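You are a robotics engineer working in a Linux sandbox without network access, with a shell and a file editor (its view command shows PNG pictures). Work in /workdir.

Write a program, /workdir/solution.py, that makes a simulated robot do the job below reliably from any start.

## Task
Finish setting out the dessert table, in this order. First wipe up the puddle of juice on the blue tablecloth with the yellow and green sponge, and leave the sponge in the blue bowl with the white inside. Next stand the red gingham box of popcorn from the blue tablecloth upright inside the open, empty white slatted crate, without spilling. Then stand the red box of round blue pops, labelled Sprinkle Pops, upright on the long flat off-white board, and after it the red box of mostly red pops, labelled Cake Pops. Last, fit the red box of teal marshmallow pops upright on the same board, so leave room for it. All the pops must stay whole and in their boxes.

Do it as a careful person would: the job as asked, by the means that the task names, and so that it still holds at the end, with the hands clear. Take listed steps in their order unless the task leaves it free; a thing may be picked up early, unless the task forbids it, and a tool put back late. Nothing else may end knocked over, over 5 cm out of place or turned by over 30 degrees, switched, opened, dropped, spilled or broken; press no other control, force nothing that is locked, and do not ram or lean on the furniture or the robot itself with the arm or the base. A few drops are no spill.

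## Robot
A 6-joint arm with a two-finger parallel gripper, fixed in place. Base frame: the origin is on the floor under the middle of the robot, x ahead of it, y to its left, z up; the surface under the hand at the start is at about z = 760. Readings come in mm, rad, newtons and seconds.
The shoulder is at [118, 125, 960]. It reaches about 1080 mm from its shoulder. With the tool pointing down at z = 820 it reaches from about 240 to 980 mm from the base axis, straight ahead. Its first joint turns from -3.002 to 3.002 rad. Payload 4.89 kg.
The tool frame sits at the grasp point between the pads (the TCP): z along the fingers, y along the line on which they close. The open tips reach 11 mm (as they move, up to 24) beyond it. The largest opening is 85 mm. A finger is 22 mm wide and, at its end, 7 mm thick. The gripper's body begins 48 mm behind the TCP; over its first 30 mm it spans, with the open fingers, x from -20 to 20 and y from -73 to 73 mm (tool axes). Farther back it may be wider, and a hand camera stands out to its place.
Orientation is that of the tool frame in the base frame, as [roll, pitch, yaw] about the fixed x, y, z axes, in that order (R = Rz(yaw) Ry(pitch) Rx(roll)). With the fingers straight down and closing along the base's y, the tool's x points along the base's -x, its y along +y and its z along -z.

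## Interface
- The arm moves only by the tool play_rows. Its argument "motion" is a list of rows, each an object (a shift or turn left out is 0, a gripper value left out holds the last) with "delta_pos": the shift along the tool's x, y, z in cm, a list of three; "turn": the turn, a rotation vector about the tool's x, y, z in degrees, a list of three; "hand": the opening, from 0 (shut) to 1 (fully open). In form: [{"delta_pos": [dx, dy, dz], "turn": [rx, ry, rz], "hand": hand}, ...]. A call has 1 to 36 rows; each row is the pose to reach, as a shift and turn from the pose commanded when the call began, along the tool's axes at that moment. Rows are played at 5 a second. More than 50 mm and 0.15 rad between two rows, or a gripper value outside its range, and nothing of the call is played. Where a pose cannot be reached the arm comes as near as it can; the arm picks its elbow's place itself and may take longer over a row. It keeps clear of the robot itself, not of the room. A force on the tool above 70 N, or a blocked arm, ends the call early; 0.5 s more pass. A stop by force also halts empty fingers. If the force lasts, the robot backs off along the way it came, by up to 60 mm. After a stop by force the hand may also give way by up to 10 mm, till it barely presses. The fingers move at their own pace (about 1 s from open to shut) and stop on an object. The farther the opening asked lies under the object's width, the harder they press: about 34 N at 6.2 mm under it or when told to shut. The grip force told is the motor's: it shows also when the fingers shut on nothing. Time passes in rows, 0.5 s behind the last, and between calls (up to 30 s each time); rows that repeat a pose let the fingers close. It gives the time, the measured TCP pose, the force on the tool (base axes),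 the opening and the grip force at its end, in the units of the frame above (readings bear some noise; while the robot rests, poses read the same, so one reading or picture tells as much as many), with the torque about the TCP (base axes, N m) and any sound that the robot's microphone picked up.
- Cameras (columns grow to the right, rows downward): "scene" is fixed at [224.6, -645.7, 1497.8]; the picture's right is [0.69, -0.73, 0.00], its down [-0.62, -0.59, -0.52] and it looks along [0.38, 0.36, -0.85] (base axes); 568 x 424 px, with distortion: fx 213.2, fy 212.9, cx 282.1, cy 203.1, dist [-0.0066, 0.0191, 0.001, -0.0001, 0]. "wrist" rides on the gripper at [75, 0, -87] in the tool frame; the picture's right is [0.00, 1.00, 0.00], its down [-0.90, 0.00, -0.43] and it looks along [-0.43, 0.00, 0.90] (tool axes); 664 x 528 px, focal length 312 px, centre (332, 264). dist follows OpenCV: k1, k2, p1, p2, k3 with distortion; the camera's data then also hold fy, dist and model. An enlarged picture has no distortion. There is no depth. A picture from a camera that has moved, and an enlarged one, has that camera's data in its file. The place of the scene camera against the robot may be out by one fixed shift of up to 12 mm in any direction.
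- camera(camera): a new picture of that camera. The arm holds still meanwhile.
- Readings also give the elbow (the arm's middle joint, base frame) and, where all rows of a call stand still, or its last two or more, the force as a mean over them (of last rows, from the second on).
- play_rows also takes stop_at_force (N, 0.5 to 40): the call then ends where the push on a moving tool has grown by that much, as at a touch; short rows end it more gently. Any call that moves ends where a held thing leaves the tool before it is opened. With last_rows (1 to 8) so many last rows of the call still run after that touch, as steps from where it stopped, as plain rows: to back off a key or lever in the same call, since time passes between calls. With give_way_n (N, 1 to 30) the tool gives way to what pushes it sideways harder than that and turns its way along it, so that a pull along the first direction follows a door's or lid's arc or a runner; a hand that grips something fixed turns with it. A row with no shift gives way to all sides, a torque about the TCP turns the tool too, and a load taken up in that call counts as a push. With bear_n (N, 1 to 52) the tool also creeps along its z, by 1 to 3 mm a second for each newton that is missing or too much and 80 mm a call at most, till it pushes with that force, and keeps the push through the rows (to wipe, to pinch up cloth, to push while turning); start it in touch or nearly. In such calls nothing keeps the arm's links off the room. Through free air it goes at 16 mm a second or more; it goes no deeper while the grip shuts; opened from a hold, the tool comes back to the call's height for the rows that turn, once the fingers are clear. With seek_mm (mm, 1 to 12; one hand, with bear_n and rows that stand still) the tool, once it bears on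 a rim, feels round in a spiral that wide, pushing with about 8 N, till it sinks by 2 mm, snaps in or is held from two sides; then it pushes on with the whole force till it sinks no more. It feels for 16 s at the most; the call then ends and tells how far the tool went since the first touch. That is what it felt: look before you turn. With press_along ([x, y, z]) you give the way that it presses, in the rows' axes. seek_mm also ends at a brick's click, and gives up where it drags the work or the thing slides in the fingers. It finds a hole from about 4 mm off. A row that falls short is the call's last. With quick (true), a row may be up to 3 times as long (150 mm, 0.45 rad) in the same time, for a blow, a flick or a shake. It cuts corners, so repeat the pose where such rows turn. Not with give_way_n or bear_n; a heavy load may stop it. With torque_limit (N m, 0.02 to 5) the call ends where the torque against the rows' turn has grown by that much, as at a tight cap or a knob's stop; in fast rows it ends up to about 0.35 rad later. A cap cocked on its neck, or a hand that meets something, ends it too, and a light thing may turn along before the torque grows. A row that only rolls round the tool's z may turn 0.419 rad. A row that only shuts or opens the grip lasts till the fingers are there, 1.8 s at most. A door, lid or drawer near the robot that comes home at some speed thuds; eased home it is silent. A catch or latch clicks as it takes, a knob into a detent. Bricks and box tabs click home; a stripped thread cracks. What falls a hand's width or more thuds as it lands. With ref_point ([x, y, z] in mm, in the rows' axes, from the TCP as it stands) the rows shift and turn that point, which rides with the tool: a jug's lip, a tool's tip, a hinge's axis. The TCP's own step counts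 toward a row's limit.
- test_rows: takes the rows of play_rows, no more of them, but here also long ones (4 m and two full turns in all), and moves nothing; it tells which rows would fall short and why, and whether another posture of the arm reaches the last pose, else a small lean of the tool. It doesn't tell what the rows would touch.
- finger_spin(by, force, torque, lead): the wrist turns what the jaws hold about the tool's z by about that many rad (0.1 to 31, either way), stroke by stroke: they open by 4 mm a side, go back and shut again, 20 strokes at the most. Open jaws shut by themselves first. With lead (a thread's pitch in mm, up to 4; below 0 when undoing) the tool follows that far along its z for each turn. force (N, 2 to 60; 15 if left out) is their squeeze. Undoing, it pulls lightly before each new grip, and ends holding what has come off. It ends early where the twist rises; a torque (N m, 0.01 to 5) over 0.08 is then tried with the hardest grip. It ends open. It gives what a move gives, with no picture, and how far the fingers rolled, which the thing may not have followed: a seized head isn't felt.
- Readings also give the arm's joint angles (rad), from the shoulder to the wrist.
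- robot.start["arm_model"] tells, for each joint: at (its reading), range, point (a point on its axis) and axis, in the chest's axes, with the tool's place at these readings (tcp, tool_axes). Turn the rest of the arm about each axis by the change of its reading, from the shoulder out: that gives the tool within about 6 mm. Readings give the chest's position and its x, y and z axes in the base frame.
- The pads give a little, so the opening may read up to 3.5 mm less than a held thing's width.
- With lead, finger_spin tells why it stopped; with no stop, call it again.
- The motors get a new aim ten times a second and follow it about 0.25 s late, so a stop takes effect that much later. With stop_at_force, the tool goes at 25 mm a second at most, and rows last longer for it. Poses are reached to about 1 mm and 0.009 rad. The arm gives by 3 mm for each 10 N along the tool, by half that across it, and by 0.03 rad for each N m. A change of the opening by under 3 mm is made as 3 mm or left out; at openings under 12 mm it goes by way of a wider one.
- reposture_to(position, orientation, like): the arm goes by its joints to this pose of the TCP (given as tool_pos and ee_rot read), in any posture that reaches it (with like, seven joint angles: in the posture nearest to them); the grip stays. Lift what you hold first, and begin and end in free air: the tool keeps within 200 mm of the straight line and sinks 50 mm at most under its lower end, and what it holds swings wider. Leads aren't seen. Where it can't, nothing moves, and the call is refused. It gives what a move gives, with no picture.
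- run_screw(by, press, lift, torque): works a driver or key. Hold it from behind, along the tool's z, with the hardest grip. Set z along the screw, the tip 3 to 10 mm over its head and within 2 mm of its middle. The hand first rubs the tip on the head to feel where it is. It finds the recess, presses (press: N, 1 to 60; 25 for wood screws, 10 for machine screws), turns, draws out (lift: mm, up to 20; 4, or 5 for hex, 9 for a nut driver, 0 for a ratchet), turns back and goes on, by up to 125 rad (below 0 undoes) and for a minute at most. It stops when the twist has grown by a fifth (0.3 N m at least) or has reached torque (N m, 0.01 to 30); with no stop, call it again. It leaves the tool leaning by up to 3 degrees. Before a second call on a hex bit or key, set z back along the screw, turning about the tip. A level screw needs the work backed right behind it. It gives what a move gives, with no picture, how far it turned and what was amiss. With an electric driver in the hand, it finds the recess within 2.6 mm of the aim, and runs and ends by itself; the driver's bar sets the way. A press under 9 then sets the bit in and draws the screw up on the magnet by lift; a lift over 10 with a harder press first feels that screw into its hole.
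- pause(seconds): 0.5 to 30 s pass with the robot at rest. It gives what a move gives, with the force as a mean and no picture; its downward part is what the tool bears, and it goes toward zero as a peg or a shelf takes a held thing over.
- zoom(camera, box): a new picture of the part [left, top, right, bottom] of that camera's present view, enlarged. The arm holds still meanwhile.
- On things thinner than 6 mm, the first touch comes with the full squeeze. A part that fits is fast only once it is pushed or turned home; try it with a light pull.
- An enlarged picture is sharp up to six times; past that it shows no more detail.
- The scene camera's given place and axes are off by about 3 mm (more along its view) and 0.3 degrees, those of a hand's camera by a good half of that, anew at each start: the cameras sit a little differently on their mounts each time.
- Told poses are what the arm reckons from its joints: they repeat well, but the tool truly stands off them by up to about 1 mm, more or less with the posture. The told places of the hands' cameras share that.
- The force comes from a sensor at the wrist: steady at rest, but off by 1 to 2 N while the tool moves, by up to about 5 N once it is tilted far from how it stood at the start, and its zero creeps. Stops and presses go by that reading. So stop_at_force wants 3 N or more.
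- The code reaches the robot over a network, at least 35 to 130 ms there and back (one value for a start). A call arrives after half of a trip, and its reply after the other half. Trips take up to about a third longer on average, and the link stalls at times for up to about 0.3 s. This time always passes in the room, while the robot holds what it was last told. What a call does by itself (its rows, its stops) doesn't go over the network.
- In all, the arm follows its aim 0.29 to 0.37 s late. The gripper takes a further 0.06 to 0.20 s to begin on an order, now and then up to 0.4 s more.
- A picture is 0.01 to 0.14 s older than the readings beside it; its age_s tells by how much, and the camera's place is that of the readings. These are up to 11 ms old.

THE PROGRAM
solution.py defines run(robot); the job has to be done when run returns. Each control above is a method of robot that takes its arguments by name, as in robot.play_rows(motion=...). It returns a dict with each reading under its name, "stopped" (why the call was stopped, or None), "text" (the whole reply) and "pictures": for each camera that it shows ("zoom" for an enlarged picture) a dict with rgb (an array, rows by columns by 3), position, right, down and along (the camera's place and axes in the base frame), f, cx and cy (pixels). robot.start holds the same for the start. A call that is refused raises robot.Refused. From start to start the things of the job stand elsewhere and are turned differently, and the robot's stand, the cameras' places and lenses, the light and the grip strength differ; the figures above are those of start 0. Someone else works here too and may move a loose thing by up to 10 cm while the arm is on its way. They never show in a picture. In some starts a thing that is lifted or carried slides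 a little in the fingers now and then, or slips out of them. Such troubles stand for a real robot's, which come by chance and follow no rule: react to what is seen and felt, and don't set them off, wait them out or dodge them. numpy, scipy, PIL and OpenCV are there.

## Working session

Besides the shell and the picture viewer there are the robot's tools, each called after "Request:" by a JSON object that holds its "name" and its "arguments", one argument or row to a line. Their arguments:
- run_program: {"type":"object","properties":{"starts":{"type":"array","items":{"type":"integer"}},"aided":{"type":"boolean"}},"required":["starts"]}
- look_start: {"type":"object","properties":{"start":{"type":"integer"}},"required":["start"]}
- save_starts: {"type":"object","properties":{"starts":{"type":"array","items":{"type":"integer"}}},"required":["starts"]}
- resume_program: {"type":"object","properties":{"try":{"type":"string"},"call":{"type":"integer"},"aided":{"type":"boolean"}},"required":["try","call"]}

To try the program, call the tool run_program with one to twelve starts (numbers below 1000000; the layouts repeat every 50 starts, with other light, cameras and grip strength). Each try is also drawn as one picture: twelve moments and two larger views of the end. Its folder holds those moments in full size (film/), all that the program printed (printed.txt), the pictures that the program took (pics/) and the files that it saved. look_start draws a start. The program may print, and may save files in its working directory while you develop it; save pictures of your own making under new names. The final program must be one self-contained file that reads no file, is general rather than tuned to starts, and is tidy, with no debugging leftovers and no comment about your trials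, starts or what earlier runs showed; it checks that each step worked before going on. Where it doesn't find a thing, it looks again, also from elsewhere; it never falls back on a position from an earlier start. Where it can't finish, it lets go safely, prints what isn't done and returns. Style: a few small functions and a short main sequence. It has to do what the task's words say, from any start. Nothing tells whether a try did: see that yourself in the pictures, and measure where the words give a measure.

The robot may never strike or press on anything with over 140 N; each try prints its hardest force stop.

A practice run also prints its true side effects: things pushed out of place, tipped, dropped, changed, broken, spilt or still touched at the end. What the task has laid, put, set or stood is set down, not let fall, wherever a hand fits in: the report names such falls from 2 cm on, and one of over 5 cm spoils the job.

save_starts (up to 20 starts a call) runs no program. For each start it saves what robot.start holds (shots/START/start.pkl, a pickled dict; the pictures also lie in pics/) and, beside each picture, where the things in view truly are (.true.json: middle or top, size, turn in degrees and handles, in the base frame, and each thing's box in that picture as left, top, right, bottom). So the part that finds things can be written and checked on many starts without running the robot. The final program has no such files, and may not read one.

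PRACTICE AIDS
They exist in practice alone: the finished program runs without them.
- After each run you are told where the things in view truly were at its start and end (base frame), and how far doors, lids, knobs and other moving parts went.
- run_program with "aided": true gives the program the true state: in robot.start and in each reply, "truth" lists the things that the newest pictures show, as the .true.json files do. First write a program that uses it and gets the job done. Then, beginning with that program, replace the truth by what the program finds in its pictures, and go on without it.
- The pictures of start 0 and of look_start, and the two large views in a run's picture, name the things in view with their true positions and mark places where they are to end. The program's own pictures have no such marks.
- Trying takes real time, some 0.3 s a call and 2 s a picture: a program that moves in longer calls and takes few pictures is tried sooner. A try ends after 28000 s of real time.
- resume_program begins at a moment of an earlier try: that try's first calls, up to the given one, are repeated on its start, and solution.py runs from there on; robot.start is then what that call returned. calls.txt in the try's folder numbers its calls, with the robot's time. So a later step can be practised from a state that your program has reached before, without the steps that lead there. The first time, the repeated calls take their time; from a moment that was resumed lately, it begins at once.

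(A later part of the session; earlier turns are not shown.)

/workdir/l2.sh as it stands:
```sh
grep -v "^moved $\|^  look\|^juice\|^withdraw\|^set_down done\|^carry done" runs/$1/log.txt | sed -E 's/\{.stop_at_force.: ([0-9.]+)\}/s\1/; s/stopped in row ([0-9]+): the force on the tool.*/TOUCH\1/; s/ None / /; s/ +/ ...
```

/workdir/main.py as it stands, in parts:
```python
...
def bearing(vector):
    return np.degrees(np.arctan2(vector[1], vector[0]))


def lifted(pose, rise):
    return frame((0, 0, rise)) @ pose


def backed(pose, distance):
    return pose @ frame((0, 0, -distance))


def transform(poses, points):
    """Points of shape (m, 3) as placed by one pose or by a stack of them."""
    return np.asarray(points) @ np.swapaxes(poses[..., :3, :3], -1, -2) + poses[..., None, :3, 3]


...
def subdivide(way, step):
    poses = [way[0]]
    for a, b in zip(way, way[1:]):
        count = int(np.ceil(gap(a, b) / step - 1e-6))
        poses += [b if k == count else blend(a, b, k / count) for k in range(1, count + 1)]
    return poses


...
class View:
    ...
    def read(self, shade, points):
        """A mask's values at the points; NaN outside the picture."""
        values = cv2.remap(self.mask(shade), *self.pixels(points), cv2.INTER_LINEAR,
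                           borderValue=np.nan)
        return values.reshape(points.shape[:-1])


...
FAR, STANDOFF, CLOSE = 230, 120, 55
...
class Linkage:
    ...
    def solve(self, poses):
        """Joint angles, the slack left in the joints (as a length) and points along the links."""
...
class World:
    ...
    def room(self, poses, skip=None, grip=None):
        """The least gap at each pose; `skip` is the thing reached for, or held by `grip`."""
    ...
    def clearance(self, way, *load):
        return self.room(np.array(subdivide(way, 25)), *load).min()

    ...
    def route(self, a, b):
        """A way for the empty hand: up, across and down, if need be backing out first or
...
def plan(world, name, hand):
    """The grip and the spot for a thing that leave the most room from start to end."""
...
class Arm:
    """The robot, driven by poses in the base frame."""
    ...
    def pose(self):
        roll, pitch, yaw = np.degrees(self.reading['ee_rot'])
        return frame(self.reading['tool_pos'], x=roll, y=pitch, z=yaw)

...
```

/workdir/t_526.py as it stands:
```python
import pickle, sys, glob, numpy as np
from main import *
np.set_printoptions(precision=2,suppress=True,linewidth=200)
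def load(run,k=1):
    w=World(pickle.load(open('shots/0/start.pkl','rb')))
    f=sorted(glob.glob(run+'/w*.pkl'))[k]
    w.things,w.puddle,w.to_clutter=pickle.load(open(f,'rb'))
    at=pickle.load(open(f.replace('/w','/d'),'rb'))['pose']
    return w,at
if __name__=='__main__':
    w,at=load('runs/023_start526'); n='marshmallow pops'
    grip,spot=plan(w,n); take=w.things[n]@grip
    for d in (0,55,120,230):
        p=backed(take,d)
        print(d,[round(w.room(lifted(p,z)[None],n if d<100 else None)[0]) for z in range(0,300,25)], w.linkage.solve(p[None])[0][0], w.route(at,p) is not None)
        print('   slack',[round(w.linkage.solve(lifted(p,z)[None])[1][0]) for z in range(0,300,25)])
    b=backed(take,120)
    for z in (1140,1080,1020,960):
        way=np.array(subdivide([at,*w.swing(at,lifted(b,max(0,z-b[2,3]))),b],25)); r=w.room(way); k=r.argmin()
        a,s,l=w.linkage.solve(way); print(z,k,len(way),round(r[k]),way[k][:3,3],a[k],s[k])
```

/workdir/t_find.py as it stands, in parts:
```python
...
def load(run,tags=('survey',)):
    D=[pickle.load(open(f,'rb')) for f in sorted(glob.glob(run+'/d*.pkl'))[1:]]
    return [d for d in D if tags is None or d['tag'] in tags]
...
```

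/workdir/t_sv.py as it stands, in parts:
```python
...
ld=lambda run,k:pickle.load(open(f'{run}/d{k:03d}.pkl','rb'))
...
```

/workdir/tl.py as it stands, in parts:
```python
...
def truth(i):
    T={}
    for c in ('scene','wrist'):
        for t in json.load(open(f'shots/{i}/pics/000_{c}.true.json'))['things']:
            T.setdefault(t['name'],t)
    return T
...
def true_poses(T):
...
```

Request:
{"name": "run_program", "arguments": {
  "starts": [718,744,703,724,706,732,715,708,700,704,741,717]
}}

```text
start 718: the program ran to its end; ended at 394 s after 188 calls; force stops 0; side effects: none; picture: runs/032_start718/film.png
truly, at the start (base frame, mm): sponge middle [453.0, 60.0, 776.0]; spare bowl top [422.0, 647.0, 768.0], turned -88.0 degrees; gingham popcorn box middle [342.0, -260.0, 842.0], turned 74.0 degrees; sprinkle pop box middle [720.0, 200.0, 816.0], turned -90.0 degrees; long white board middle [959.0, 277.0, 764.0], turned -90.0 degrees; cake pop box middle [670.0, 380.0, 816.0], turned -90.0 degrees; marshmallow pop box middle [570.0, 50.0, 816.0], turned -90.0 degrees; marshmallow pop middle [586.0, 35.0, 868.0], turned -90.0 degrees; marshmallow pop middle [585.0, 13.0, 865.0], turned -91.0 degrees; marshmallow pop middle [586.0, 58.0, 866.0], turned -90.0 degrees; marshmallow pop middle [556.0, 1.0, 864.0], turned -89.0 degrees; marshmallow pop middle [556.0, 47.0, 865.0], turned -90.0 degrees; marshmallow pop middle [556.0, 25.0, 859.0], turned -89.0 degrees; marshmallow pop middle [585.0, 81.0, 862.0], turned -89.0 degrees; marshmallow pop middle [556.0, 70.0, 864.0], turned -90.0 degrees; marshmallow pop middle [556.0, 94.0, 859.0], turned -91.0 degrees
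truly, at the end (base frame, mm): sponge middle [425.0, 647.0, 784.0]; spare bowl top [422.0, 647.0, 768.0], turned -88.0 degrees; gingham popcorn box middle [994.0, -131.0, 848.0], turned 158.0 degrees; sprinkle pop box middle [959.0, 157.0, 825.0], turned -180.0 degrees; long white board middle [959.0, 277.0, 764.0], turned -90.0 degrees; cake pop box middle [958.0, 393.0, 825.0], turned 180.0 degrees; marshmallow pop box middle [958.0, 276.0, 825.0], turned -180.0 degrees; blue sprinkle cake pop middle [941.0, 133.0, 882.0], turned -180.0 degrees; blue sprinkle cake pop middle [973.0, 133.0, 883.0], turned -180.0 degrees; blue sprinkle cake pop middle [931.0, 171.0, 873.0], turned -178.0 degrees; blue sprinkle cake pop middle [1004.0, 134.0, 884.0], turned -179.0 degrees; chocolate cake pop middle [964.0, 171.0, 869.0], turned -180.0 degrees; marshmallow pop middle [921.0, 261.0, 874.0], turned 180.0 degrees; marshmallow pop middle [943.0, 260.0, 877.0], turned -179.0 degrees; marshmallow pop middle [966.0, 261.0, 875.0], turned -179.0 degrees; marshmallow pop middle [909.0, 290.0, 873.0], turned -178.0 degrees
truly, parts that move: right medium pinwheel vanes turns from 0 (shut) to 360 (open) degrees: 0 at the start, 0 to 0 on the way, 0 at the end; right large pinwheel vanes turns from 0 (shut) to 360 (open) degrees: -0 at the start, -0 to -0 on the way, -0 at the end; right small pinwheel vanes turns from 0 (shut) to 360 (open) degrees: 0 at the start, 0 to 0 on the way, 0 at the end
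The dessert table is set out.

start 744: the program ran to its end; ended at 375 s after 182 calls; force stops 0; side effects: none; picture: runs/032_start744/film.png
truly, at the start (base frame, mm): sponge middle [296.0, -244.0, 776.0]; gingham popcorn box middle [282.0, -469.0, 842.0], turned 109.0 degrees; right popcorn crate top [647.0, -762.0, 766.0], turned -157.0 degrees; sprinkle pop box middle [686.0, -332.0, 816.0], turned -135.0 degrees; long white board middle [909.0, -447.0, 764.0], turned -135.0 degrees; cake pop box middle [778.0, -170.0, 816.0], turned -135.0 degrees; marshmallow pop box middle [474.0, -332.0, 816.0], turned -135.0 degrees; red cake pop middle [800.0, -127.0, 861.0], turned -136.0 degrees; red cake pop middle [771.0, -157.0, 855.0], turned -135.0 degrees; red cake pop middle [792.0, -179.0, 864.0], turned -135.0 degrees; red cake pop middle [818.0, -153.0, 862.0], turned -134.0 degrees; blue sprinkle cake pop middle [767.0, -203.0, 863.0], turned -136.0 degrees; marshmallow pop middle [495.0, -291.0, 859.0], turned -136.0 degrees; marshmallow pop middle [478.0, -308.0, 864.0], turned -135.0 degrees; marshmallow pop middle [507.0, -321.0, 862.0], turned -134.0 degrees; chocolate cake pop middle [679.0, -319.0, 860.0], turned -135.0 degrees
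truly, at the end (base frame, mm): gingham popcorn box middle [654.0, -763.0, 848.0], turned 112.0 degrees; sprinkle pop box middle [841.0, -533.0, 825.0], turned 134.0 degrees; long white board middle [909.0, -447.0, 764.0], turned -135.0 degrees; cake pop box middle [1008.0, -363.0, 825.0], turned 136.0 degrees; marshmallow pop box middle [925.0, -450.0, 825.0], turned 135.0 degrees; blue sprinkle cake pop middle [812.0, -537.0, 882.0], turned 134.0 degrees; blue sprinkle cake pop middle [834.0, -559.0, 883.0], turned 135.0 degrees; blue sprinkle cake pop middle [832.0, -503.0, 873.0], turned 134.0 degrees; blue sprinkle cake pop middle [856.0, -581.0, 884.0], turned 136.0 degrees; chocolate cake pop middle [854.0, -526.0, 869.0], turned 134.0 degrees; marshmallow pop middle [888.0, -435.0, 874.0], turned 134.0 degrees; marshmallow pop middle [903.0, -451.0, 877.0], turned 136.0 degrees; wrapped sailboat biscuit middle [666.0, -574.0, 831.0], turned -168.0 degrees; marshmallow pop middle [900.0, -406.0, 873.0], turned 136.0 degrees; marshmallow pop middle [919.0, -467.0, 874.0], turned 135.0 degrees; wrapped sailboat biscuit middle [665.0, -573.0, 813.0], turned -168.0 degrees
truly, parts that move: right medium pinwheel vanes turns from 0 (shut) to 360 (open) degrees: 0 at the start, 0 to 0 on the way, 0 at the end
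The dessert table is set out.

start 703: the program ran to its end; ended at 414 s after 201 calls; force stops 0; side effects: none; picture: runs/032_start703/film.png
truly, at the start (base frame, mm): sponge middle [385.0, -204.0, 776.0]; spare bowl top [699.0, 116.0, 768.0], turned 44.0 degrees; gingham popcorn box middle [211.0, -300.0, 842.0], turned -38.0 degrees; sprinkle pop box middle [651.0, -368.0, 816.0], turned -135.0 degrees; long white board middle [874.0, -482.0, 764.0], turned -135.0 degrees; cake pop box middle [743.0, -205.0, 816.0], turned -135.0 degrees; marshmallow pop box middle [438.0, -368.0, 816.0], turned -135.0 degrees; marshmallow pop middle [439.0, -389.0, 868.0], turned -135.0 degrees; marshmallow pop middle [426.0, -359.0, 865.0], turned -135.0 degrees; marshmallow pop middle [423.0, -405.0, 865.0], turned -136.0 degrees; marshmallow pop middle [394.0, -392.0, 864.0], turned -134.0 degrees; marshmallow pop middle [455.0, -373.0, 866.0], turned -135.0 degrees; marshmallow pop middle [443.0, -343.0, 864.0], turned -135.0 degrees; marshmallow pop middle [411.0, -375.0, 859.0], turned -134.0 degrees; marshmallow pop middle [471.0, -356.0, 862.0], turned -134.0 degrees; marshmallow pop middle [460.0, -327.0, 859.0], turned -136.0 degrees
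truly, at the end (base frame, mm): sponge middle [697.0, 115.0, 784.0]; gingham popcorn box middle [609.0, -794.0, 848.0], turned 114.0 degrees; sprinkle pop box middle [786.0, -568.0, 825.0], turned 134.0 degrees; long white board middle [874.0, -482.0, 764.0], turned -135.0 degrees; cake pop box middle [953.0, -401.0, 825.0], turned 134.0 degrees; marshmallow pop box middle [869.0, -483.0, 825.0], turned 134.0 degrees; blue sprinkle cake pop middle [757.0, -572.0, 882.0], turned 134.0 degrees; blue sprinkle cake pop middle [779.0, -594.0, 883.0], turned 134.0 degrees; blue sprinkle cake pop middle [776.0, -538.0, 873.0], turned 141.0 degrees; blue sprinkle cake pop middle [800.0, -616.0, 884.0], turned 134.0 degrees; chocolate cake pop middle [799.0, -561.0, 869.0], turned 135.0 degrees; marshmallow pop middle [832.0, -467.0, 874.0], turned 133.0 degrees; marshmallow pop middle [847.0, -483.0, 877.0], turned 134.0 degrees; marshmallow pop middle [863.0, -499.0, 874.0], turned 134.0 degrees; marshmallow pop middle [845.0, -438.0, 873.0], turned 135.0 degrees; wrapped sailboat biscuit middle [631.0, -609.0, 831.0], turned -168.0 degrees
truly, parts that move: right large pinwheel vanes turns from 0 (shut) to 360 (open) degrees: -0 at the start, -0 to -0 on the way, -0 at the end; right medium pinwheel vanes turns from 0 (shut) to 360 (open) degrees: 0 at the start, 0 to 0 on the way, 0 at the end
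The dessert table is set out.

start 724: the program ran to its end; ended at 386 s after 187 calls; force stops 0; side effects: none; picture: runs/032_start724/film.png
truly, at the start (base frame, mm): sponge middle [325.0, -253.0, 776.0]; spare bowl top [773.0, 122.0, 768.0], turned 141.0 degrees; gingham popcorn box middle [279.0, -392.0, 842.0], turned -71.0 degrees; sprinkle pop box middle [686.0, -403.0, 816.0], turned -135.0 degrees; long white board middle [909.0, -517.0, 764.0], turned -135.0 degrees; cake pop box middle [778.0, -240.0, 816.0], turned -135.0 degrees; marshmallow pop box middle [474.0, -403.0, 816.0], turned -135.0 degrees; marshmallow pop middle [429.0, -428.0, 864.0], turned -134.0 degrees; marshmallow pop middle [459.0, -440.0, 865.0], turned -136.0 degrees; marshmallow pop middle [462.0, -395.0, 865.0], turned -135.0 degrees; marshmallow pop middle [475.0, -425.0, 868.0], turned -135.0 degrees; marshmallow pop middle [447.0, -411.0, 859.0], turned -134.0 degrees; marshmallow pop middle [478.0, -378.0, 864.0], turned -135.0 degrees; marshmallow pop middle [491.0, -408.0, 866.0], turned -135.0 degrees; marshmallow pop middle [507.0, -392.0, 862.0], turned -134.0 degrees; marshmallow pop middle [495.0, -362.0, 859.0], turned -136.0 degrees
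truly, at the end (base frame, mm): sponge middle [774.0, 125.0, 784.0]; spare bowl top [773.0, 122.0, 768.0], turned 141.0 degrees; gingham popcorn box middle [650.0, -831.0, 848.0], turned -66.0 degrees; sprinkle pop box middle [827.0, -599.0, 825.0], turned 135.0 degrees; long white board middle [909.0, -517.0, 764.0], turned -135.0 degrees; cake pop box middle [995.0, -431.0, 825.0], turned 136.0 degrees; marshmallow pop box middle [912.0, -514.0, 825.0], turned 136.0 degrees; blue sprinkle cake pop middle [798.0, -603.0, 882.0], turned 134.0 degrees; blue sprinkle cake pop middle [818.0, -569.0, 873.0], turned 134.0 degrees; blue sprinkle cake pop middle [820.0, -625.0, 883.0], turned 134.0 degrees; blue sprinkle cake pop middle [842.0, -647.0, 884.0], turned 136.0 degrees; marshmallow pop middle [875.0, -499.0, 874.0], turned 135.0 degrees; chocolate cake pop middle [840.0, -592.0, 869.0], turned 135.0 degrees; marshmallow pop middle [890.0, -515.0, 877.0], turned 136.0 degrees; marshmallow pop middle [887.0, -470.0, 873.0], turned 137.0 degrees; wrapped sailboat biscuit middle [666.0, -645.0, 831.0], turned -168.0 degrees
truly, parts that move: right medium pinwheel vanes turns from 0 (shut) to 360 (open) degrees: 0 at the start, 0 to 0 on the way, 0 at the end
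The dessert table is set out.

start 706: the program ran to its end; ended at 381 s after 187 calls; force stops 0; side effects: none; picture: runs/032_start706/film.png
truly, at the start (base frame, mm): sponge middle [407.0, -337.0, 776.0]; gingham popcorn box middle [286.0, -472.0, 842.0], turned -139.0 degrees; sprinkle pop box middle [615.0, -474.0, 816.0], turned -135.0 degrees; long white board middle [839.0, -588.0, 764.0], turned -135.0 degrees; cake pop box middle [707.0, -311.0, 816.0], turned -135.0 degrees; marshmallow pop box middle [403.0, -474.0, 816.0], turned -135.0 degrees; marshmallow pop middle [425.0, -433.0, 859.0], turned -136.0 degrees; marshmallow pop middle [407.0, -449.0, 864.0], turned -135.0 degrees; marshmallow pop middle [391.0, -465.0, 865.0], turned -135.0 degrees; marshmallow pop middle [436.0, -462.0, 862.0], turned -134.0 degrees; marshmallow pop middle [420.0, -479.0, 866.0], turned -135.0 degrees; marshmallow pop middle [376.0, -481.0, 859.0], turned -134.0 degrees; marshmallow pop middle [404.0, -495.0, 868.0], turned -135.0 degrees; marshmallow pop middle [359.0, -498.0, 864.0], turned -134.0 degrees; marshmallow pop middle [388.0, -511.0, 865.0], turned -136.0 degrees; blue sprinkle cake pop middle [585.0, -483.0, 864.0], turned -134.0 degrees
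truly, at the end (base frame, mm): gingham popcorn box middle [491.0, -937.0, 848.0], turned 114.0 degrees; right popcorn crate top [577.0, -903.0, 766.0], turned -157.0 degrees; sprinkle pop box middle [757.0, -666.0, 825.0], turned 135.0 degrees; long white board middle [839.0, -588.0, 764.0], turned -135.0 degrees; cake pop box middle [922.0, -501.0, 825.0], turned 136.0 degrees; marshmallow pop box middle [843.0, -588.0, 825.0], turned 135.0 degrees; blue sprinkle cake pop middle [728.0, -670.0, 882.0], turned 134.0 degrees; blue sprinkle cake pop middle [747.0, -636.0, 873.0], turned 136.0 degrees; blue sprinkle cake pop middle [750.0, -693.0, 883.0], turned 135.0 degrees; marshmallow pop middle [806.0, -573.0, 874.0], turned 136.0 degrees; blue sprinkle cake pop middle [772.0, -714.0, 884.0], turned 136.0 degrees; chocolate cake pop middle [770.0, -660.0, 869.0], turned 134.0 degrees; marshmallow pop middle [821.0, -589.0, 877.0], turned 137.0 degrees; marshmallow pop middle [818.0, -544.0, 872.0], turned 136.0 degrees; marshmallow pop middle [838.0, -605.0, 874.0], turned 136.0 degrees; wrapped sailboat biscuit middle [595.0, -716.0, 831.0], turned -168.0 degrees
truly, parts that move: right medium pinwheel vanes turns from 0 (shut) to 360 (open) degrees: 0 at the start, 0 to 0 on the way, 0 at the end
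The dessert table is set out.

start 732: the program ran to its end; ended at 423 s after 199 calls; force stops 0; side effects: none; picture: runs/032_start732/film.png
truly, at the start (base frame, mm): sponge middle [364.0, -311.0, 776.0]; spare bowl top [752.0, 108.0, 768.0], turned -35.0 degrees; gingham popcorn box middle [307.0, -482.0, 842.0], turned 157.0 degrees; sprinkle pop box middle [686.0, -403.0, 816.0], turned -135.0 degrees; long white board middle [909.0, -517.0, 764.0], turned -135.0 degrees; cake pop box middle [778.0, -240.0, 816.0], turned -135.0 degrees; marshmallow pop box middle [474.0, -403.0, 816.0], turned -135.0 degrees; red cake pop middle [771.0, -227.0, 855.0], turned -135.0 degrees; red cake pop middle [800.0, -197.0, 861.0], turned -136.0 degrees; marshmallow pop middle [495.0, -362.0, 859.0], turned -136.0 degrees; blue sprinkle cake pop middle [767.0, -274.0, 863.0], turned -136.0 degrees; red cake pop middle [792.0, -249.0, 864.0], turned -135.0 degrees; marshmallow pop middle [478.0, -378.0, 864.0], turned -135.0 degrees; red cake pop middle [818.0, -224.0, 862.0], turned -134.0 degrees; marshmallow pop middle [507.0, -392.0, 862.0], turned -134.0 degrees; marshmallow pop middle [462.0, -395.0, 865.0], turned -135.0 degrees
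truly, at the end (base frame, mm): sponge middle [752.0, 103.0, 784.0]; spare bowl top [752.0, 108.0, 768.0], turned -35.0 degrees; gingham popcorn box middle [647.0, -831.0, 848.0], turned 113.0 degrees; sprinkle pop box middle [827.0, -604.0, 825.0], turned 134.0 degrees; long white board middle [909.0, -517.0, 764.0], turned -135.0 degrees; cake pop box middle [994.0, -437.0, 825.0], turned 135.0 degrees; marshmallow pop box middle [910.0, -520.0, 825.0], turned 135.0 degrees; blue sprinkle cake pop middle [798.0, -608.0, 882.0], turned 134.0 degrees; blue sprinkle cake pop middle [818.0, -574.0, 873.0], turned 139.0 degrees; blue sprinkle cake pop middle [820.0, -631.0, 883.0], turned 134.0 degrees; marshmallow pop middle [873.0, -505.0, 874.0], turned 135.0 degrees; blue sprinkle cake pop middle [842.0, -652.0, 884.0], turned 135.0 degrees; chocolate cake pop middle [841.0, -598.0, 869.0], turned 134.0 degrees; marshmallow pop middle [889.0, -521.0, 877.0], turned 136.0 degrees; marshmallow pop middle [885.0, -476.0, 873.0], turned 136.0 degrees; wrapped sailboat biscuit middle [666.0, -645.0, 831.0], turned -168.0 degrees
truly, parts that move: right medium pinwheel vanes turns from 0 (shut) to 360 (open) degrees: 0 at the start, 0 to 0 on the way, 0 at the end
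Looking again: the arm did not get through (fell short).
The dessert table is set out.

start 715: the program ran to its end; ended at 381 s after 175 calls; force stops 0; side effects: none; picture: runs/032_start715/film.png
truly, at the start (base frame, mm): sponge middle [513.0, -332.0, 776.0]; spare bowl top [721.0, 28.0, 768.0], turned -135.0 degrees; gingham popcorn box middle [306.0, -398.0, 842.0], turned -51.0 degrees; sprinkle pop box middle [651.0, -438.0, 816.0], turned -135.0 degrees; long white board middle [874.0, -553.0, 764.0], turned -135.0 degrees; cake pop box middle [743.0, -276.0, 816.0], turned -135.0 degrees; marshmallow pop box middle [439.0, -438.0, 816.0], turned -135.0 degrees; marshmallow pop middle [394.0, -463.0, 864.0], turned -134.0 degrees; wrapped lifebuoy biscuit middle [288.0, -764.0, 831.0], turned -164.0 degrees; marshmallow pop middle [423.0, -475.0, 865.0], turned -136.0 degrees; wrapped lifebuoy biscuit middle [289.0, -765.0, 813.0], turned -167.0 degrees; marshmallow pop middle [411.0, -446.0, 859.0], turned -134.0 degrees; wrapped sailboat biscuit middle [289.0, -765.0, 795.0], turned -168.0 degrees; marshmallow pop middle [439.0, -460.0, 868.0], turned -135.0 degrees; striped menu card middle [370.0, -659.0, 799.0], turned -166.0 degrees; side plate middle [-7.0, -686.0, 770.0], turned -135.0 degrees
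truly, at the end (base frame, mm): sponge middle [722.0, 30.0, 784.0]; spare bowl top [721.0, 28.0, 768.0], turned -135.0 degrees; gingham popcorn box middle [528.0, -901.0, 848.0], turned -66.0 degrees; right popcorn crate top [612.0, -868.0, 766.0], turned -157.0 degrees; sprinkle pop box middle [794.0, -637.0, 825.0], turned 134.0 degrees; long white board middle [874.0, -553.0, 764.0], turned -135.0 degrees; cake pop box middle [958.0, -468.0, 825.0], turned 136.0 degrees; marshmallow pop box middle [878.0, -553.0, 825.0], turned 136.0 degrees; blue sprinkle cake pop middle [765.0, -640.0, 882.0], turned 134.0 degrees; blue sprinkle cake pop middle [785.0, -607.0, 873.0], turned 140.0 degrees; blue sprinkle cake pop middle [787.0, -663.0, 883.0], turned 134.0 degrees; marshmallow pop middle [841.0, -538.0, 874.0], turned 136.0 degrees; blue sprinkle cake pop middle [809.0, -685.0, 884.0], turned 135.0 degrees; chocolate cake pop middle [808.0, -631.0, 869.0], turned 134.0 degrees; marshmallow pop middle [856.0, -554.0, 877.0], turned 137.0 degrees; marshmallow pop middle [852.0, -509.0, 873.0], turned 138.0 degrees
truly, parts that move: right medium pinwheel vanes turns from 0 (shut) to 360 (open) degrees: 0 at the start, 0 to 0 on the way, 0 at the end
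The dessert table is set out.

start 708: the program ran to its end; ended at 389 s after 181 calls; force stops 0; side effects: none; picture: runs/032_start708/film.png
truly, at the start (base frame, mm): sponge middle [272.0, -265.0, 776.0]; spare bowl top [583.0, -3.0, 768.0], turned -135.0 degrees; gingham popcorn box middle [28.0, -471.0, 842.0], turned -129.0 degrees; sprinkle pop box middle [580.0, -438.0, 816.0], turned -135.0 degrees; long white board middle [803.0, -553.0, 764.0], turned -135.0 degrees; cake pop box middle [672.0, -276.0, 816.0], turned -135.0 degrees; marshmallow pop box middle [368.0, -438.0, 816.0], turned -135.0 degrees; marshmallow pop middle [389.0, -397.0, 859.0], turned -136.0 degrees; marshmallow pop middle [372.0, -414.0, 864.0], turned -135.0 degrees; marshmallow pop middle [401.0, -427.0, 862.0], turned -134.0 degrees; marshmallow pop middle [385.0, -444.0, 866.0], turned -135.0 degrees; marshmallow pop middle [356.0, -430.0, 865.0], turned -135.0 degrees; marshmallow pop middle [369.0, -460.0, 868.0], turned -135.0 degrees; blue sprinkle cake pop middle [550.0, -448.0, 864.0], turned -134.0 degrees; chocolate cake pop middle [573.0, -425.0, 860.0], turned -135.0 degrees; marshmallow pop middle [341.0, -446.0, 859.0], turned -134.0 degrees
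truly, at the end (base frame, mm): sponge middle [580.0, -7.0, 784.0]; gingham popcorn box middle [544.0, -867.0, 848.0], turned -66.0 degrees; sprinkle pop box middle [723.0, -640.0, 825.0], turned 135.0 degrees; long white board middle [803.0, -553.0, 764.0], turned -135.0 degrees; cake pop box middle [892.0, -478.0, 825.0], turned 135.0 degrees; marshmallow pop box middle [807.0, -559.0, 825.0], turned 134.0 degrees; blue sprinkle cake pop middle [695.0, -644.0, 882.0], turned 135.0 degrees; blue sprinkle cake pop middle [717.0, -666.0, 883.0], turned 136.0 degrees; blue sprinkle cake pop middle [713.0, -610.0, 873.0], turned 136.0 degrees; blue sprinkle cake pop middle [739.0, -687.0, 884.0], turned 137.0 degrees; chocolate cake pop middle [737.0, -633.0, 869.0], turned 135.0 degrees; marshmallow pop middle [771.0, -543.0, 874.0], turned 133.0 degrees; marshmallow pop middle [786.0, -560.0, 877.0], turned 135.0 degrees; marshmallow pop middle [783.0, -514.0, 873.0], turned 135.0 degrees; marshmallow pop middle [802.0, -576.0, 874.0], turned 134.0 degrees; marshmallow pop middle [800.0, -532.0, 868.0], turned 134.0 degrees
truly, parts that move: right medium pinwheel vanes turns from 0 (shut) to 360 (open) degrees: 0 at the start, 0 to 0 on the way, 0 at the end; right large pinwheel vanes turns from 0 (shut) to 360 (open) degrees: -0 at the start, -0 to -0 on the way, -0 at the end
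The dessert table is set out.

start 700: the program ran to its end; ended at 395 s after 191 calls; force stops 0; side effects: none; picture: runs/032_start700/film.png
truly, at the start (base frame, mm): sponge middle [208.0, -293.0, 776.0]; spare bowl top [784.0, 234.0, 768.0], turned 44.0 degrees; gingham popcorn box middle [46.0, -457.0, 842.0], turned -52.0 degrees; right popcorn crate top [577.0, -832.0, 766.0], turned -157.0 degrees; sprinkle pop box middle [615.0, -403.0, 816.0], turned -135.0 degrees; long white board middle [839.0, -517.0, 764.0], turned -135.0 degrees; cake pop box middle [707.0, -240.0, 816.0], turned -135.0 degrees; marshmallow pop box middle [403.0, -403.0, 816.0], turned -135.0 degrees; red cake pop middle [730.0, -197.0, 861.0], turned -136.0 degrees; red cake pop middle [700.0, -227.0, 855.0], turned -135.0 degrees; red cake pop middle [747.0, -224.0, 862.0], turned -134.0 degrees; red cake pop middle [722.0, -249.0, 864.0], turned -135.0 degrees; blue sprinkle cake pop middle [697.0, -274.0, 863.0], turned -136.0 degrees; marshmallow pop middle [425.0, -362.0, 859.0], turned -136.0 degrees
truly, at the end (base frame, mm): sponge middle [781.0, 228.0, 785.0]; gingham popcorn box middle [575.0, -830.0, 848.0], turned 114.0 degrees; sprinkle pop box middle [753.0, -598.0, 825.0], turned 135.0 degrees; long white board middle [839.0, -517.0, 764.0], turned -135.0 degrees; cake pop box middle [923.0, -434.0, 825.0], turned 135.0 degrees; marshmallow pop box middle [838.0, -517.0, 825.0], turned 134.0 degrees; blue sprinkle cake pop middle [724.0, -602.0, 882.0], turned 134.0 degrees; blue sprinkle cake pop middle [746.0, -625.0, 883.0], turned 135.0 degrees; blue sprinkle cake pop middle [743.0, -568.0, 873.0], turned 135.0 degrees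; blue sprinkle cake pop middle [768.0, -647.0, 884.0], turned 135.0 degrees; chocolate cake pop middle [766.0, -592.0, 869.0], turned 134.0 degrees; marshmallow pop middle [801.0, -501.0, 874.0], turned 134.0 degrees; marshmallow pop middle [816.0, -518.0, 877.0], turned 135.0 degrees; marshmallow pop middle [832.0, -534.0, 875.0], turned 134.0 degrees; marshmallow pop middle [813.0, -473.0, 873.0], turned 135.0 degrees; wrapped sailboat biscuit middle [595.0, -645.0, 831.0], turned -168.0 degrees
truly, parts that move: right medium pinwheel vanes turns from 0 (shut) to 360 (open) degrees: 0 at the start, 0 to 0 on the way, 0 at the end
The dessert table is set out.

start 704: the program ran to its end; ended at 397 s after 186 calls; force stops 0; side effects: none; picture: runs/032_start704/film.png
truly, at the start (base frame, mm): sponge middle [415.0, -238.0, 776.0]; spare bowl top [721.0, 28.0, 768.0], turned -135.0 degrees; gingham popcorn box middle [290.0, -342.0, 842.0], turned -123.0 degrees; sprinkle pop box middle [651.0, -438.0, 816.0], turned -135.0 degrees; long white board middle [874.0, -553.0, 764.0], turned -135.0 degrees; cake pop box middle [742.0, -276.0, 816.0], turned -135.0 degrees; marshmallow pop box middle [438.0, -438.0, 816.0], turned -135.0 degrees; marshmallow pop middle [460.0, -397.0, 859.0], turned -136.0 degrees; marshmallow pop middle [443.0, -414.0, 864.0], turned -135.0 degrees; marshmallow pop middle [471.0, -427.0, 862.0], turned -134.0 degrees; marshmallow pop middle [455.0, -444.0, 866.0], turned -135.0 degrees; marshmallow pop middle [426.0, -430.0, 865.0], turned -135.0 degrees; marshmallow pop middle [439.0, -460.0, 868.0], turned -135.0 degrees; blue sprinkle cake pop middle [621.0, -448.0, 864.0], turned -134.0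 degrees; chocolate cake pop middle [644.0, -425.0, 860.0], turned -135.0 degrees; marshmallow pop middle [411.0, -446.0, 859.0], turned -134.0 degrees
truly, at the end (base frame, mm): sponge middle [720.0, 27.0, 784.0]; gingham popcorn box middle [531.0, -898.0, 848.0], turned -67.0 degrees; right popcorn crate top [612.0, -868.0, 766.0], turned -157.0 degrees; sprinkle pop box middle [792.0, -634.0, 825.0], turned 134.0 degrees; long white board middle [874.0, -553.0, 764.0], turned -135.0 degrees; cake pop box middle [958.0, -467.0, 825.0], turned 133.0 degrees; marshmallow pop box middle [877.0, -550.0, 825.0], turned 134.0 degrees; blue sprinkle cake pop middle [763.0, -637.0, 882.0], turned 133.0 degrees; blue sprinkle cake pop middle [783.0, -604.0, 873.0], turned 134.0 degrees; blue sprinkle cake pop middle [785.0, -660.0, 883.0], turned 134.0 degrees; marshmallow pop middle [840.0, -534.0, 874.0], turned 133.0 degrees; blue sprinkle cake pop middle [806.0, -682.0, 884.0], turned 135.0 degrees; chocolate cake pop middle [805.0, -628.0, 869.0], turned 134.0 degrees; marshmallow pop middle [855.0, -550.0, 877.0], turned 135.0 degrees; marshmallow pop middle [852.0, -505.0, 873.0], turned 135.0 degrees; marshmallow pop middle [871.0, -566.0, 874.0], turned 135.0 degrees
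truly, parts that move: right medium pinwheel vanes turns from 0 (shut) to 360 (open) degrees: 0 at the start, 0 to 0 on the way, 0 at the end
The dessert table is set out.

start 741: the program ran to its end; ended at 377 s after 182 calls; force stops 0; side effects: none; picture: runs/032_start741/film.png
truly, at the start (base frame, mm): sponge middle [299.0, -221.0, 776.0]; spare bowl top [651.0, 28.0, 768.0], turned -135.0 degrees; gingham popcorn box middle [137.0, -452.0, 842.0], turned 180.0 degrees; sprinkle pop box middle [580.0, -438.0, 816.0], turned -135.0 degrees; long white board middle [803.0, -553.0, 764.0], turned -135.0 degrees; cake pop box middle [672.0, -276.0, 816.0], turned -135.0 degrees; marshmallow pop box middle [368.0, -438.0, 816.0], turned -135.0 degrees; blue sprinkle cake pop middle [661.0, -310.0, 863.0], turned -136.0 degrees; red cake pop middle [665.0, -263.0, 855.0], turned -135.0 degrees; red cake pop middle [686.0, -285.0, 864.0], turned -135.0 degrees; red cake pop middle [694.0, -233.0, 861.0], turned -136.0 degrees; red cake pop middle [712.0, -259.0, 862.0], turned -134.0 degrees; blue sprinkle cake pop middle [628.0, -423.0, 875.0], turned -134.0 degrees; chocolate cake pop middle [573.0, -425.0, 860.0], turned -135.0 degrees; blue sprinkle cake pop middle [607.0, -445.0, 874.0], turned -135.0 degrees; blue sprinkle cake pop middle [550.0, -448.0, 864.0], turned -134.0 degrees
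truly, at the end (base frame, mm): sponge middle [651.0, 27.0, 784.0]; gingham popcorn box middle [540.0, -867.0, 848.0], turned -67.0 degrees; sprinkle pop box middle [723.0, -638.0, 825.0], turned 134.0 degrees; long white board middle [803.0, -553.0, 764.0], turned -135.0 degrees; cake pop box middle [892.0, -472.0, 825.0], turned 136.0 degrees; marshmallow pop box middle [809.0, -555.0, 825.0], turned 136.0 degrees; blue sprinkle cake pop middle [694.0, -642.0, 882.0], turned 134.0 degrees; blue sprinkle cake pop middle [716.0, -665.0, 883.0], turned 134.0 degrees; blue sprinkle cake pop middle [714.0, -608.0, 873.0], turned 135.0 degrees; blue sprinkle cake pop middle [738.0, -686.0, 884.0], turned 135.0 degrees; chocolate cake pop middle [737.0, -632.0, 869.0], turned 134.0 degrees; marshmallow pop middle [772.0, -540.0, 874.0], turned 135.0 degrees; marshmallow pop middle [787.0, -556.0, 877.0], turned 136.0 degrees; marshmallow pop middle [784.0, -510.0, 873.0], turned 137.0 degrees; marshmallow pop middle [804.0, -571.0, 875.0], turned 136.0 degrees; marshmallow pop middle [801.0, -528.0, 868.0], turned 136.0 degrees
truly, parts that move: right medium pinwheel vanes turns from 0 (shut) to 360 (open) degrees: 0 at the start, 0 to 0 on the way, 0 at the end
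The dessert table is set out.

start 717: the program ran to its end; ended at 375 s after 182 calls; force stops 0; side effects: none; picture: runs/032_start717/film.png
truly, at the start (base frame, mm): sponge middle [210.0, -323.0, 776.0]; spare bowl top [603.0, 26.0, 768.0], turned 128.0 degrees; gingham popcorn box middle [187.0, -535.0, 842.0], turned -149.0 degrees; sprinkle pop box middle [615.0, -403.0, 816.0], turned -135.0 degrees; long white board middle [839.0, -518.0, 764.0], turned -135.0 degrees; cake pop box middle [707.0, -240.0, 816.0], turned -135.0 degrees; marshmallow pop box middle [403.0, -403.0, 816.0], turned -135.0 degrees; serving bowl middle [603.0, 26.0, 810.0], turned 128.0 degrees; red cake pop middle [730.0, -198.0, 861.0], turned -136.0 degrees; red cake pop middle [700.0, -227.0, 855.0], turned -135.0 degrees; red cake pop middle [747.0, -224.0, 862.0], turned -134.0 degrees; red cake pop middle [721.0, -250.0, 864.0], turned -135.0 degrees; blue sprinkle cake pop middle [697.0, -274.0, 863.0], turned -136.0 degrees; marshmallow pop middle [425.0, -362.0, 859.0], turned -136.0 degrees
truly, at the end (base frame, mm): sponge middle [605.0, 25.0, 784.0]; gingham popcorn box middle [575.0, -829.0, 848.0], turned -66.0 degrees; sprinkle pop box middle [752.0, -600.0, 825.0], turned 136.0 degrees; long white board middle [839.0, -518.0, 764.0], turned -135.0 degrees; cake pop box middle [916.0, -433.0, 825.0], turned 136.0 degrees; marshmallow pop box middle [830.0, -513.0, 825.0], turned 136.0 degrees; blue sprinkle cake pop middle [723.0, -605.0, 882.0], turned 136.0 degrees; blue sprinkle cake pop middle [746.0, -627.0, 883.0], turned 136.0 degrees; blue sprinkle cake pop middle [742.0, -571.0, 873.0], turned 145.0 degrees; blue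 sprinkle cake pop middle [768.0, -649.0, 884.0], turned 137.0 degrees; chocolate cake pop middle [765.0, -594.0, 869.0], turned 136.0 degrees; marshmallow pop middle [793.0, -498.0, 874.0], turned 136.0 degrees; marshmallow pop middle [809.0, -514.0, 877.0], turned 138.0 degrees; marshmallow pop middle [825.0, -530.0, 874.0], turned 137.0 degrees; marshmallow pop middle [805.0, -469.0, 873.0], turned 139.0 degrees; marshmallow pop middle [822.0, -486.0, 868.0], turned 137.0 degrees
truly, parts that move: right medium pinwheel vanes turns from 0 (shut) to 360 (open) degrees: 0 at the start, 0 to 0 on the way, 0 at the end
The dessert table is set out.
```

```bash
cd /workdir && cp main.py good_032.py; grep -c blocked runs/032*/log.txt | grep -v ":0"; sh l2.sh 032_start732 200 | grep -B6 -A8 "TROUBLE" | head -40; grep "^update" runs/032_start744/log.txt | cut -c1-200; grep "^confirm\|^plan" runs/032_start744/log.txt;  python - <<'E'
from t_sv import *
for run in sorted(glob.glob('runs/03[012]*')):
    th=pickle.load(open(run+'/w009.pkl','rb'))[0]
    i=int(run.split('start')[1])%50; T=true_poses(truth(i))
    d=np.linalg.inv(T['board'])@th['board']
    print(run[5:],'%.0f %.0f %.1f;'%(d[0,3],d[1,3],(bearing(d[:3,0])+90)%180-90),end=' ')
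E
```

```text
 play 24 s4.5 [754.3 103.9 808. ] F [-0.2 -0.2 -0.4] w 44.5 5.9 
 play 14 s4.5 [754.6 104.1 802.7] F [-0.4 0.2 2.1] w 44.9 6.5 TOUCH7
follow 1 x0.0 z0.0 tilt -0.0 like 0.62
 play 1 85.0 {} [754.5 103.7 801.6] F [-0.2 0.3 0. ] w 84.7 0.1 
confirm sponge(755 103 768 27.9) 0.68
plan popcorn lean 35 x 31 spot (648 -830 766 113.5) access 16 30
TROUBLE in pick the arm did not get through (fell short)
 play 1 85.0 {} [ 217.2 -438.7 1070.9] F [-0.5 0.3 0.8] w 84.7 0.0 
update popc(308 -481 760 156.1)0.57 mars(475 -401 760 44.2)0.48 cake(778 -239 760 45.3)0.60 spri(685 -401 760 47.4)0.59 puddle 0
plan popcorn lean 35 x 31 spot (648 -830 766 113.8) access 17 30
sight popcorn(309 -482 760 157.2) q 0.43
sight popcorn(309 -482 760 157.2) q 0.40
 play 14 s7 [ 280.1 -470. 906.6] F [-0.9 0.6 1.1] w 84.7 0.0 
 play 1 60 {} [ 280. -470. 906.6] F [-1. 0.5 1.2] w 60.9 2.0 
 play 1 56.95 {} [ 279.9 -470. 906.8] F [-1.1 0.4 1.7] w 60.5 11.8 
update bowl(858 274 760 0.0)0.55 crat(654 -762 760 23.7)0.69 boar(920 -445 760 45.1)0.35 spon(293 -244 760 38.7)0.83 popc(282 -469 760 109.3)0.31 spri(690 -331 760 49.0)0.50 mars(473 -331 760 45.1)0.4
plan sponge lean -10 x 0 spot (858 274 768 30.0) access 28 29
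confirm sponge(859 273 768 29.6) 0.58
plan popcorn lean 25 x 5 spot (654 -762 766 113.7) access 67 43
confirm popcorn(654 -762 766 113.7) 0.62
plan sprinkle pops lean 45 x -32 spot (837 -529 769 -44.9) access 44 34
confirm sprinkle pops(837 -532 769 -45.3) 0.73
plan cake pops lean 45 x -38 spot (1004 -362 769 -44.9) access 22 50
confirm cake pops(1005 -362 769 -43.5) 0.71
plan marshmallow pops lean 70 x -34 spot (920 -445 769 -44.9) access 33 18
confirm marshmallow pops(919 -446 769 -45.3) 0.75
030_start520 1 4 -0.2; 030_start543 4 0 0.2; 030_start546 0 1 -0.0; 030_start547 3 -2 -0.2; 030_start606 0 -2 -0.0; 030_start624 2 -2 -0.2; 031_start520 2 4 0.0; 031_start624 3 -2 -0.2; 031_start651 -1 3 -0.1; 031_start652 0 -3 0.0; 031_start653 2 -3 0.2; 031_start654 1 1 0.2; 032_start700 0 4 -0.0; 032_start703 -4 2 -0.0; 032_start704 4 1 -0.1; 032_start706 3 -0 -0.0; 032_start708 -3 -2 -0.8; 032_start715 2 -1 0.2; 032_start717 -3 2 0.6; 032_start718 -2 1 0.2; 032_start724 4 -2 -0.1; 032_start732 -3 -1 -0.8; 032_start741 2 -2 -0.2; 032_start744 9 -7 0.1; 
```

```bash
cd /workdir && grep -n -B6 -A3 "fell short" runs/032_start732/log.txt | cut -c1-160 | head -20; cat > t_732.py <<'E'
from t_sv import *
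from t_526 import load
np.set_printoptions(precision=2,suppress=True,linewidth=200)
run='runs/032_start732'; w,_=load(run,0)
L=open(run+'/log.txt').read().split('\n'); k=0
for l in L:
    if l.startswith('  look'): k=int(l.split()[1])
    if l.startswith('plan popc'): break
at=ld(run,k)['pose']; w.things['sponge']=lifted(w.things['bowl'],8)
g,s=plan(w,'popcorn',at); take=w.things['popcorn']@g
far=backed(take,FAR); roomy=w.clearance([far,take],'popcorn')>15 and w.route(at,far); print(bool(roomy))
way=np.array(subdivide(w.route(at,far if roomy else backed(take,120)),40)); a,sl,li=w.linkage.solve(way); r=w.room(way)
for j in range(len(way)-14,len(way)): print(way[j][:3,3].round(),a[j],round(sl[j]),round(r[j]))
print(ld(run,k+1)['pose'][:3,3])
E
python t_732.py
```

```text
69-withdraw done t=134
70-  look 24
71-confirm sponge(755 103 768 27.9) 0.68
72-plan popcorn lean 35 x 31 spot (648 -830 766 113.5) access 16 30
73-  look 25
74-moved 
75:TROUBLE in pick the arm did not get through (fell short)
76-   play 1 85.0 {} [ 217.2 -438.7 1070.9] F [-0.5  0.3  0.8] w 84.7 0.0 
77-withdraw done t=149
78-  look 26
False
[ 459. -377. 1080.] [-0.97 -0.05  1.93  2.28  1.65  0.18] 160 110
[ 437. -388. 1080.] [-1.04 -0.09  1.98  2.31  1.59  0.05] 153 112
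[ 415. -399. 1080.] [-1.11 -0.12  2.01  2.34  1.53 -0.08] 146 106
[ 393. -408. 1080.] [-1.19 -0.15  2.05  2.35  1.47 -0.21] 140 99
[ 371. -416. 1080.] [-1.27 -0.18  2.08  2.35  1.4  -0.35] 134 88
[ 349. -423. 1080.] [-1.36 -0.21  2.1   2.33  1.32 -0.49] 129 94
[ 326. -429. 1080.] [-1.45 -0.23  2.12  2.3   1.25 -0.63] 124 94
[ 304. -433. 1080.] [-1.53 -0.25  2.13  2.25  1.18 -0.78] 120 88
[ 282. -437. 1080.] [-1.62 -0.26  2.14  2.19  1.11 -0.93] 117 73
[ 260. -439. 1080.] [-1.7  -0.27  2.13  2.11  1.05 -1.09] 115 57
[ 238. -441. 1080.] [-1.78 -0.28  2.12  2.02  1.   -1.25] 114 43
[ 216. -441. 1080.] [-1.85 -0.27  2.1   1.92  0.97 -1.42] 115 29
[ 216. -441. 1043.] [-1.85 -0.24  2.18  2.02  0.97 -1.42] 116 29
[ 216. -441. 1005.] [-1.85 -0.2   2.25  2.14  0.97 -1.42] 102 28
[ 217.2 -438.5 1080.1]
```

```bash
cd /workdir && awk '$2>135 && $2<152' runs/032_start732/calls.txt; cat main.py > solution.py; cat >> solution.py <<'E'

def run(robot):
    arm = Arm(robot)
    print(arm.pose[:3,3], robot.start.get('joint_angles'), robot.start.get('elbow'))
    p=arm.pose
    rows=[{'delta_pos': list(transform(np.linalg.inv(p), lifted(p,-d)[None,:3,3])[0]/10)} for d in range(10,80,10)]
    print(robot.test_rows(motion=rows)['text'][:900])
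    r=robot.play_rows(motion=rows)
    print(r['text'][:900])
E
```

```text
58 146.9 s play_rows
59 147.0 s camera
60 147.9 s play_rows
61 148.8 s play_rows
```

Request:
{"name": "resume_program", "arguments": {
  "try": "032_start732",
  "call": 59
}}

```text
start 732: the program ran to its end; ended at 149 s after 2 calls; force stops 0; side effects: none; picture: runs/033_start732/film.png
truly, at the start (base frame, mm): sponge middle [364.0, -311.0, 776.0]; spare bowl top [752.0, 108.0, 768.0], turned -35.0 degrees; gingham popcorn box middle [307.0, -482.0, 842.0], turned 157.0 degrees; sprinkle pop box middle [686.0, -403.0, 816.0], turned -135.0 degrees; long white board middle [909.0, -517.0, 764.0], turned -135.0 degrees; cake pop box middle [778.0, -240.0, 816.0], turned -135.0 degrees; marshmallow pop box middle [474.0, -403.0, 816.0], turned -135.0 degrees; red cake pop middle [771.0, -227.0, 855.0], turned -135.0 degrees; red cake pop middle [800.0, -197.0, 861.0], turned -136.0 degrees; marshmallow pop middle [495.0, -362.0, 859.0], turned -136.0 degrees; blue sprinkle cake pop middle [767.0, -274.0, 863.0], turned -136.0 degrees; red cake pop middle [792.0, -249.0, 864.0], turned -135.0 degrees; marshmallow pop middle [478.0, -378.0, 864.0], turned -135.0 degrees; red cake pop middle [818.0, -224.0, 862.0], turned -134.0 degrees; marshmallow pop middle [507.0, -392.0, 862.0], turned -134.0 degrees; marshmallow pop middle [462.0, -395.0, 865.0], turned -135.0 degrees
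truly, at the end (base frame, mm): sponge middle [752.0, 103.0, 784.0]; spare bowl top [752.0, 108.0, 768.0], turned -35.0 degrees; gingham popcorn box middle [307.0, -482.0, 842.0], turned 157.0 degrees; sprinkle pop box middle [686.0, -403.0, 816.0], turned -135.0 degrees; long white board middle [909.0, -517.0, 764.0], turned -135.0 degrees; cake pop box middle [778.0, -240.0, 816.0], turned -135.0 degrees; marshmallow pop box middle [474.0, -403.0, 816.0], turned -135.0 degrees; marshmallow pop middle [429.0, -428.0, 864.0], turned -134.0 degrees; marshmallow pop middle [447.0, -411.0, 859.0], turned -134.0 degrees; marshmallow pop middle [459.0, -440.0, 865.0], turned -136.0 degrees; marshmallow pop middle [462.0, -395.0, 865.0], turned -135.0 degrees; marshmallow pop middle [475.0, -425.0, 868.0], turned -135.0 degrees; marshmallow pop middle [478.0, -378.0, 864.0], turned -135.0 degrees; marshmallow pop middle [491.0, -408.0, 866.0], turned -135.0 degrees; marshmallow pop middle [495.0, -362.0, 859.0], turned -136.0 degrees; marshmallow pop middle [507.0, -392.0, 862.0], turned -134.0 degrees
truly, parts that move: right medium pinwheel vanes turns from 0 (shut) to 360 (open) degrees: 0 at the start, 0 to 0 on the way, 0 at the end; right small pinwheel vanes turns from 0 (shut) to 360 (open) degrees: 0 at the start, 0 to 0 on the way, 0 at the end
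[ 217.2 -438.4 1080.2] None [99.9, 113.0, 1368.0]
would fall short: row 4, 5, 6, 7 (row 4: the arm would meet the robot's body; short by 7.0 mm and 0.0 rad; no clear posture reaches the last pose from here; it does with the tool turned by [-0.192, 0.087, -0.157] rad about the base axes)
time: 148.6
tool_pos: [217.2, -438.8, 1047.9]
ee_rot: [3.141, 0.611, 2.724]
ft_force: [-0.6, 0.8, 1.3]
torque: [-0.04, 0.03, -0.03]
gripper_width: 84.7
gripper_force: 0.0
joint angles: [-1.848, -0.257, 0.0, 2.178, 2.019, 0.967, -1.4]
elbow: [96.0, 101.9, 1371.0]
out of reach, approached as far as the arm can: row 4 (row 4: the arm would meet the robot's body; short by 7.0 mm and 0.0 rad)
joints allow a turn about the tool's z of: [0.0, -1.571]
chest position: [-0.2, -0.2, 960.0]
chest axes: [[1.0, 0.0, 0.0], [0.0, 1.0, 0.0], [0.0, 0.0, 1.0]]
```

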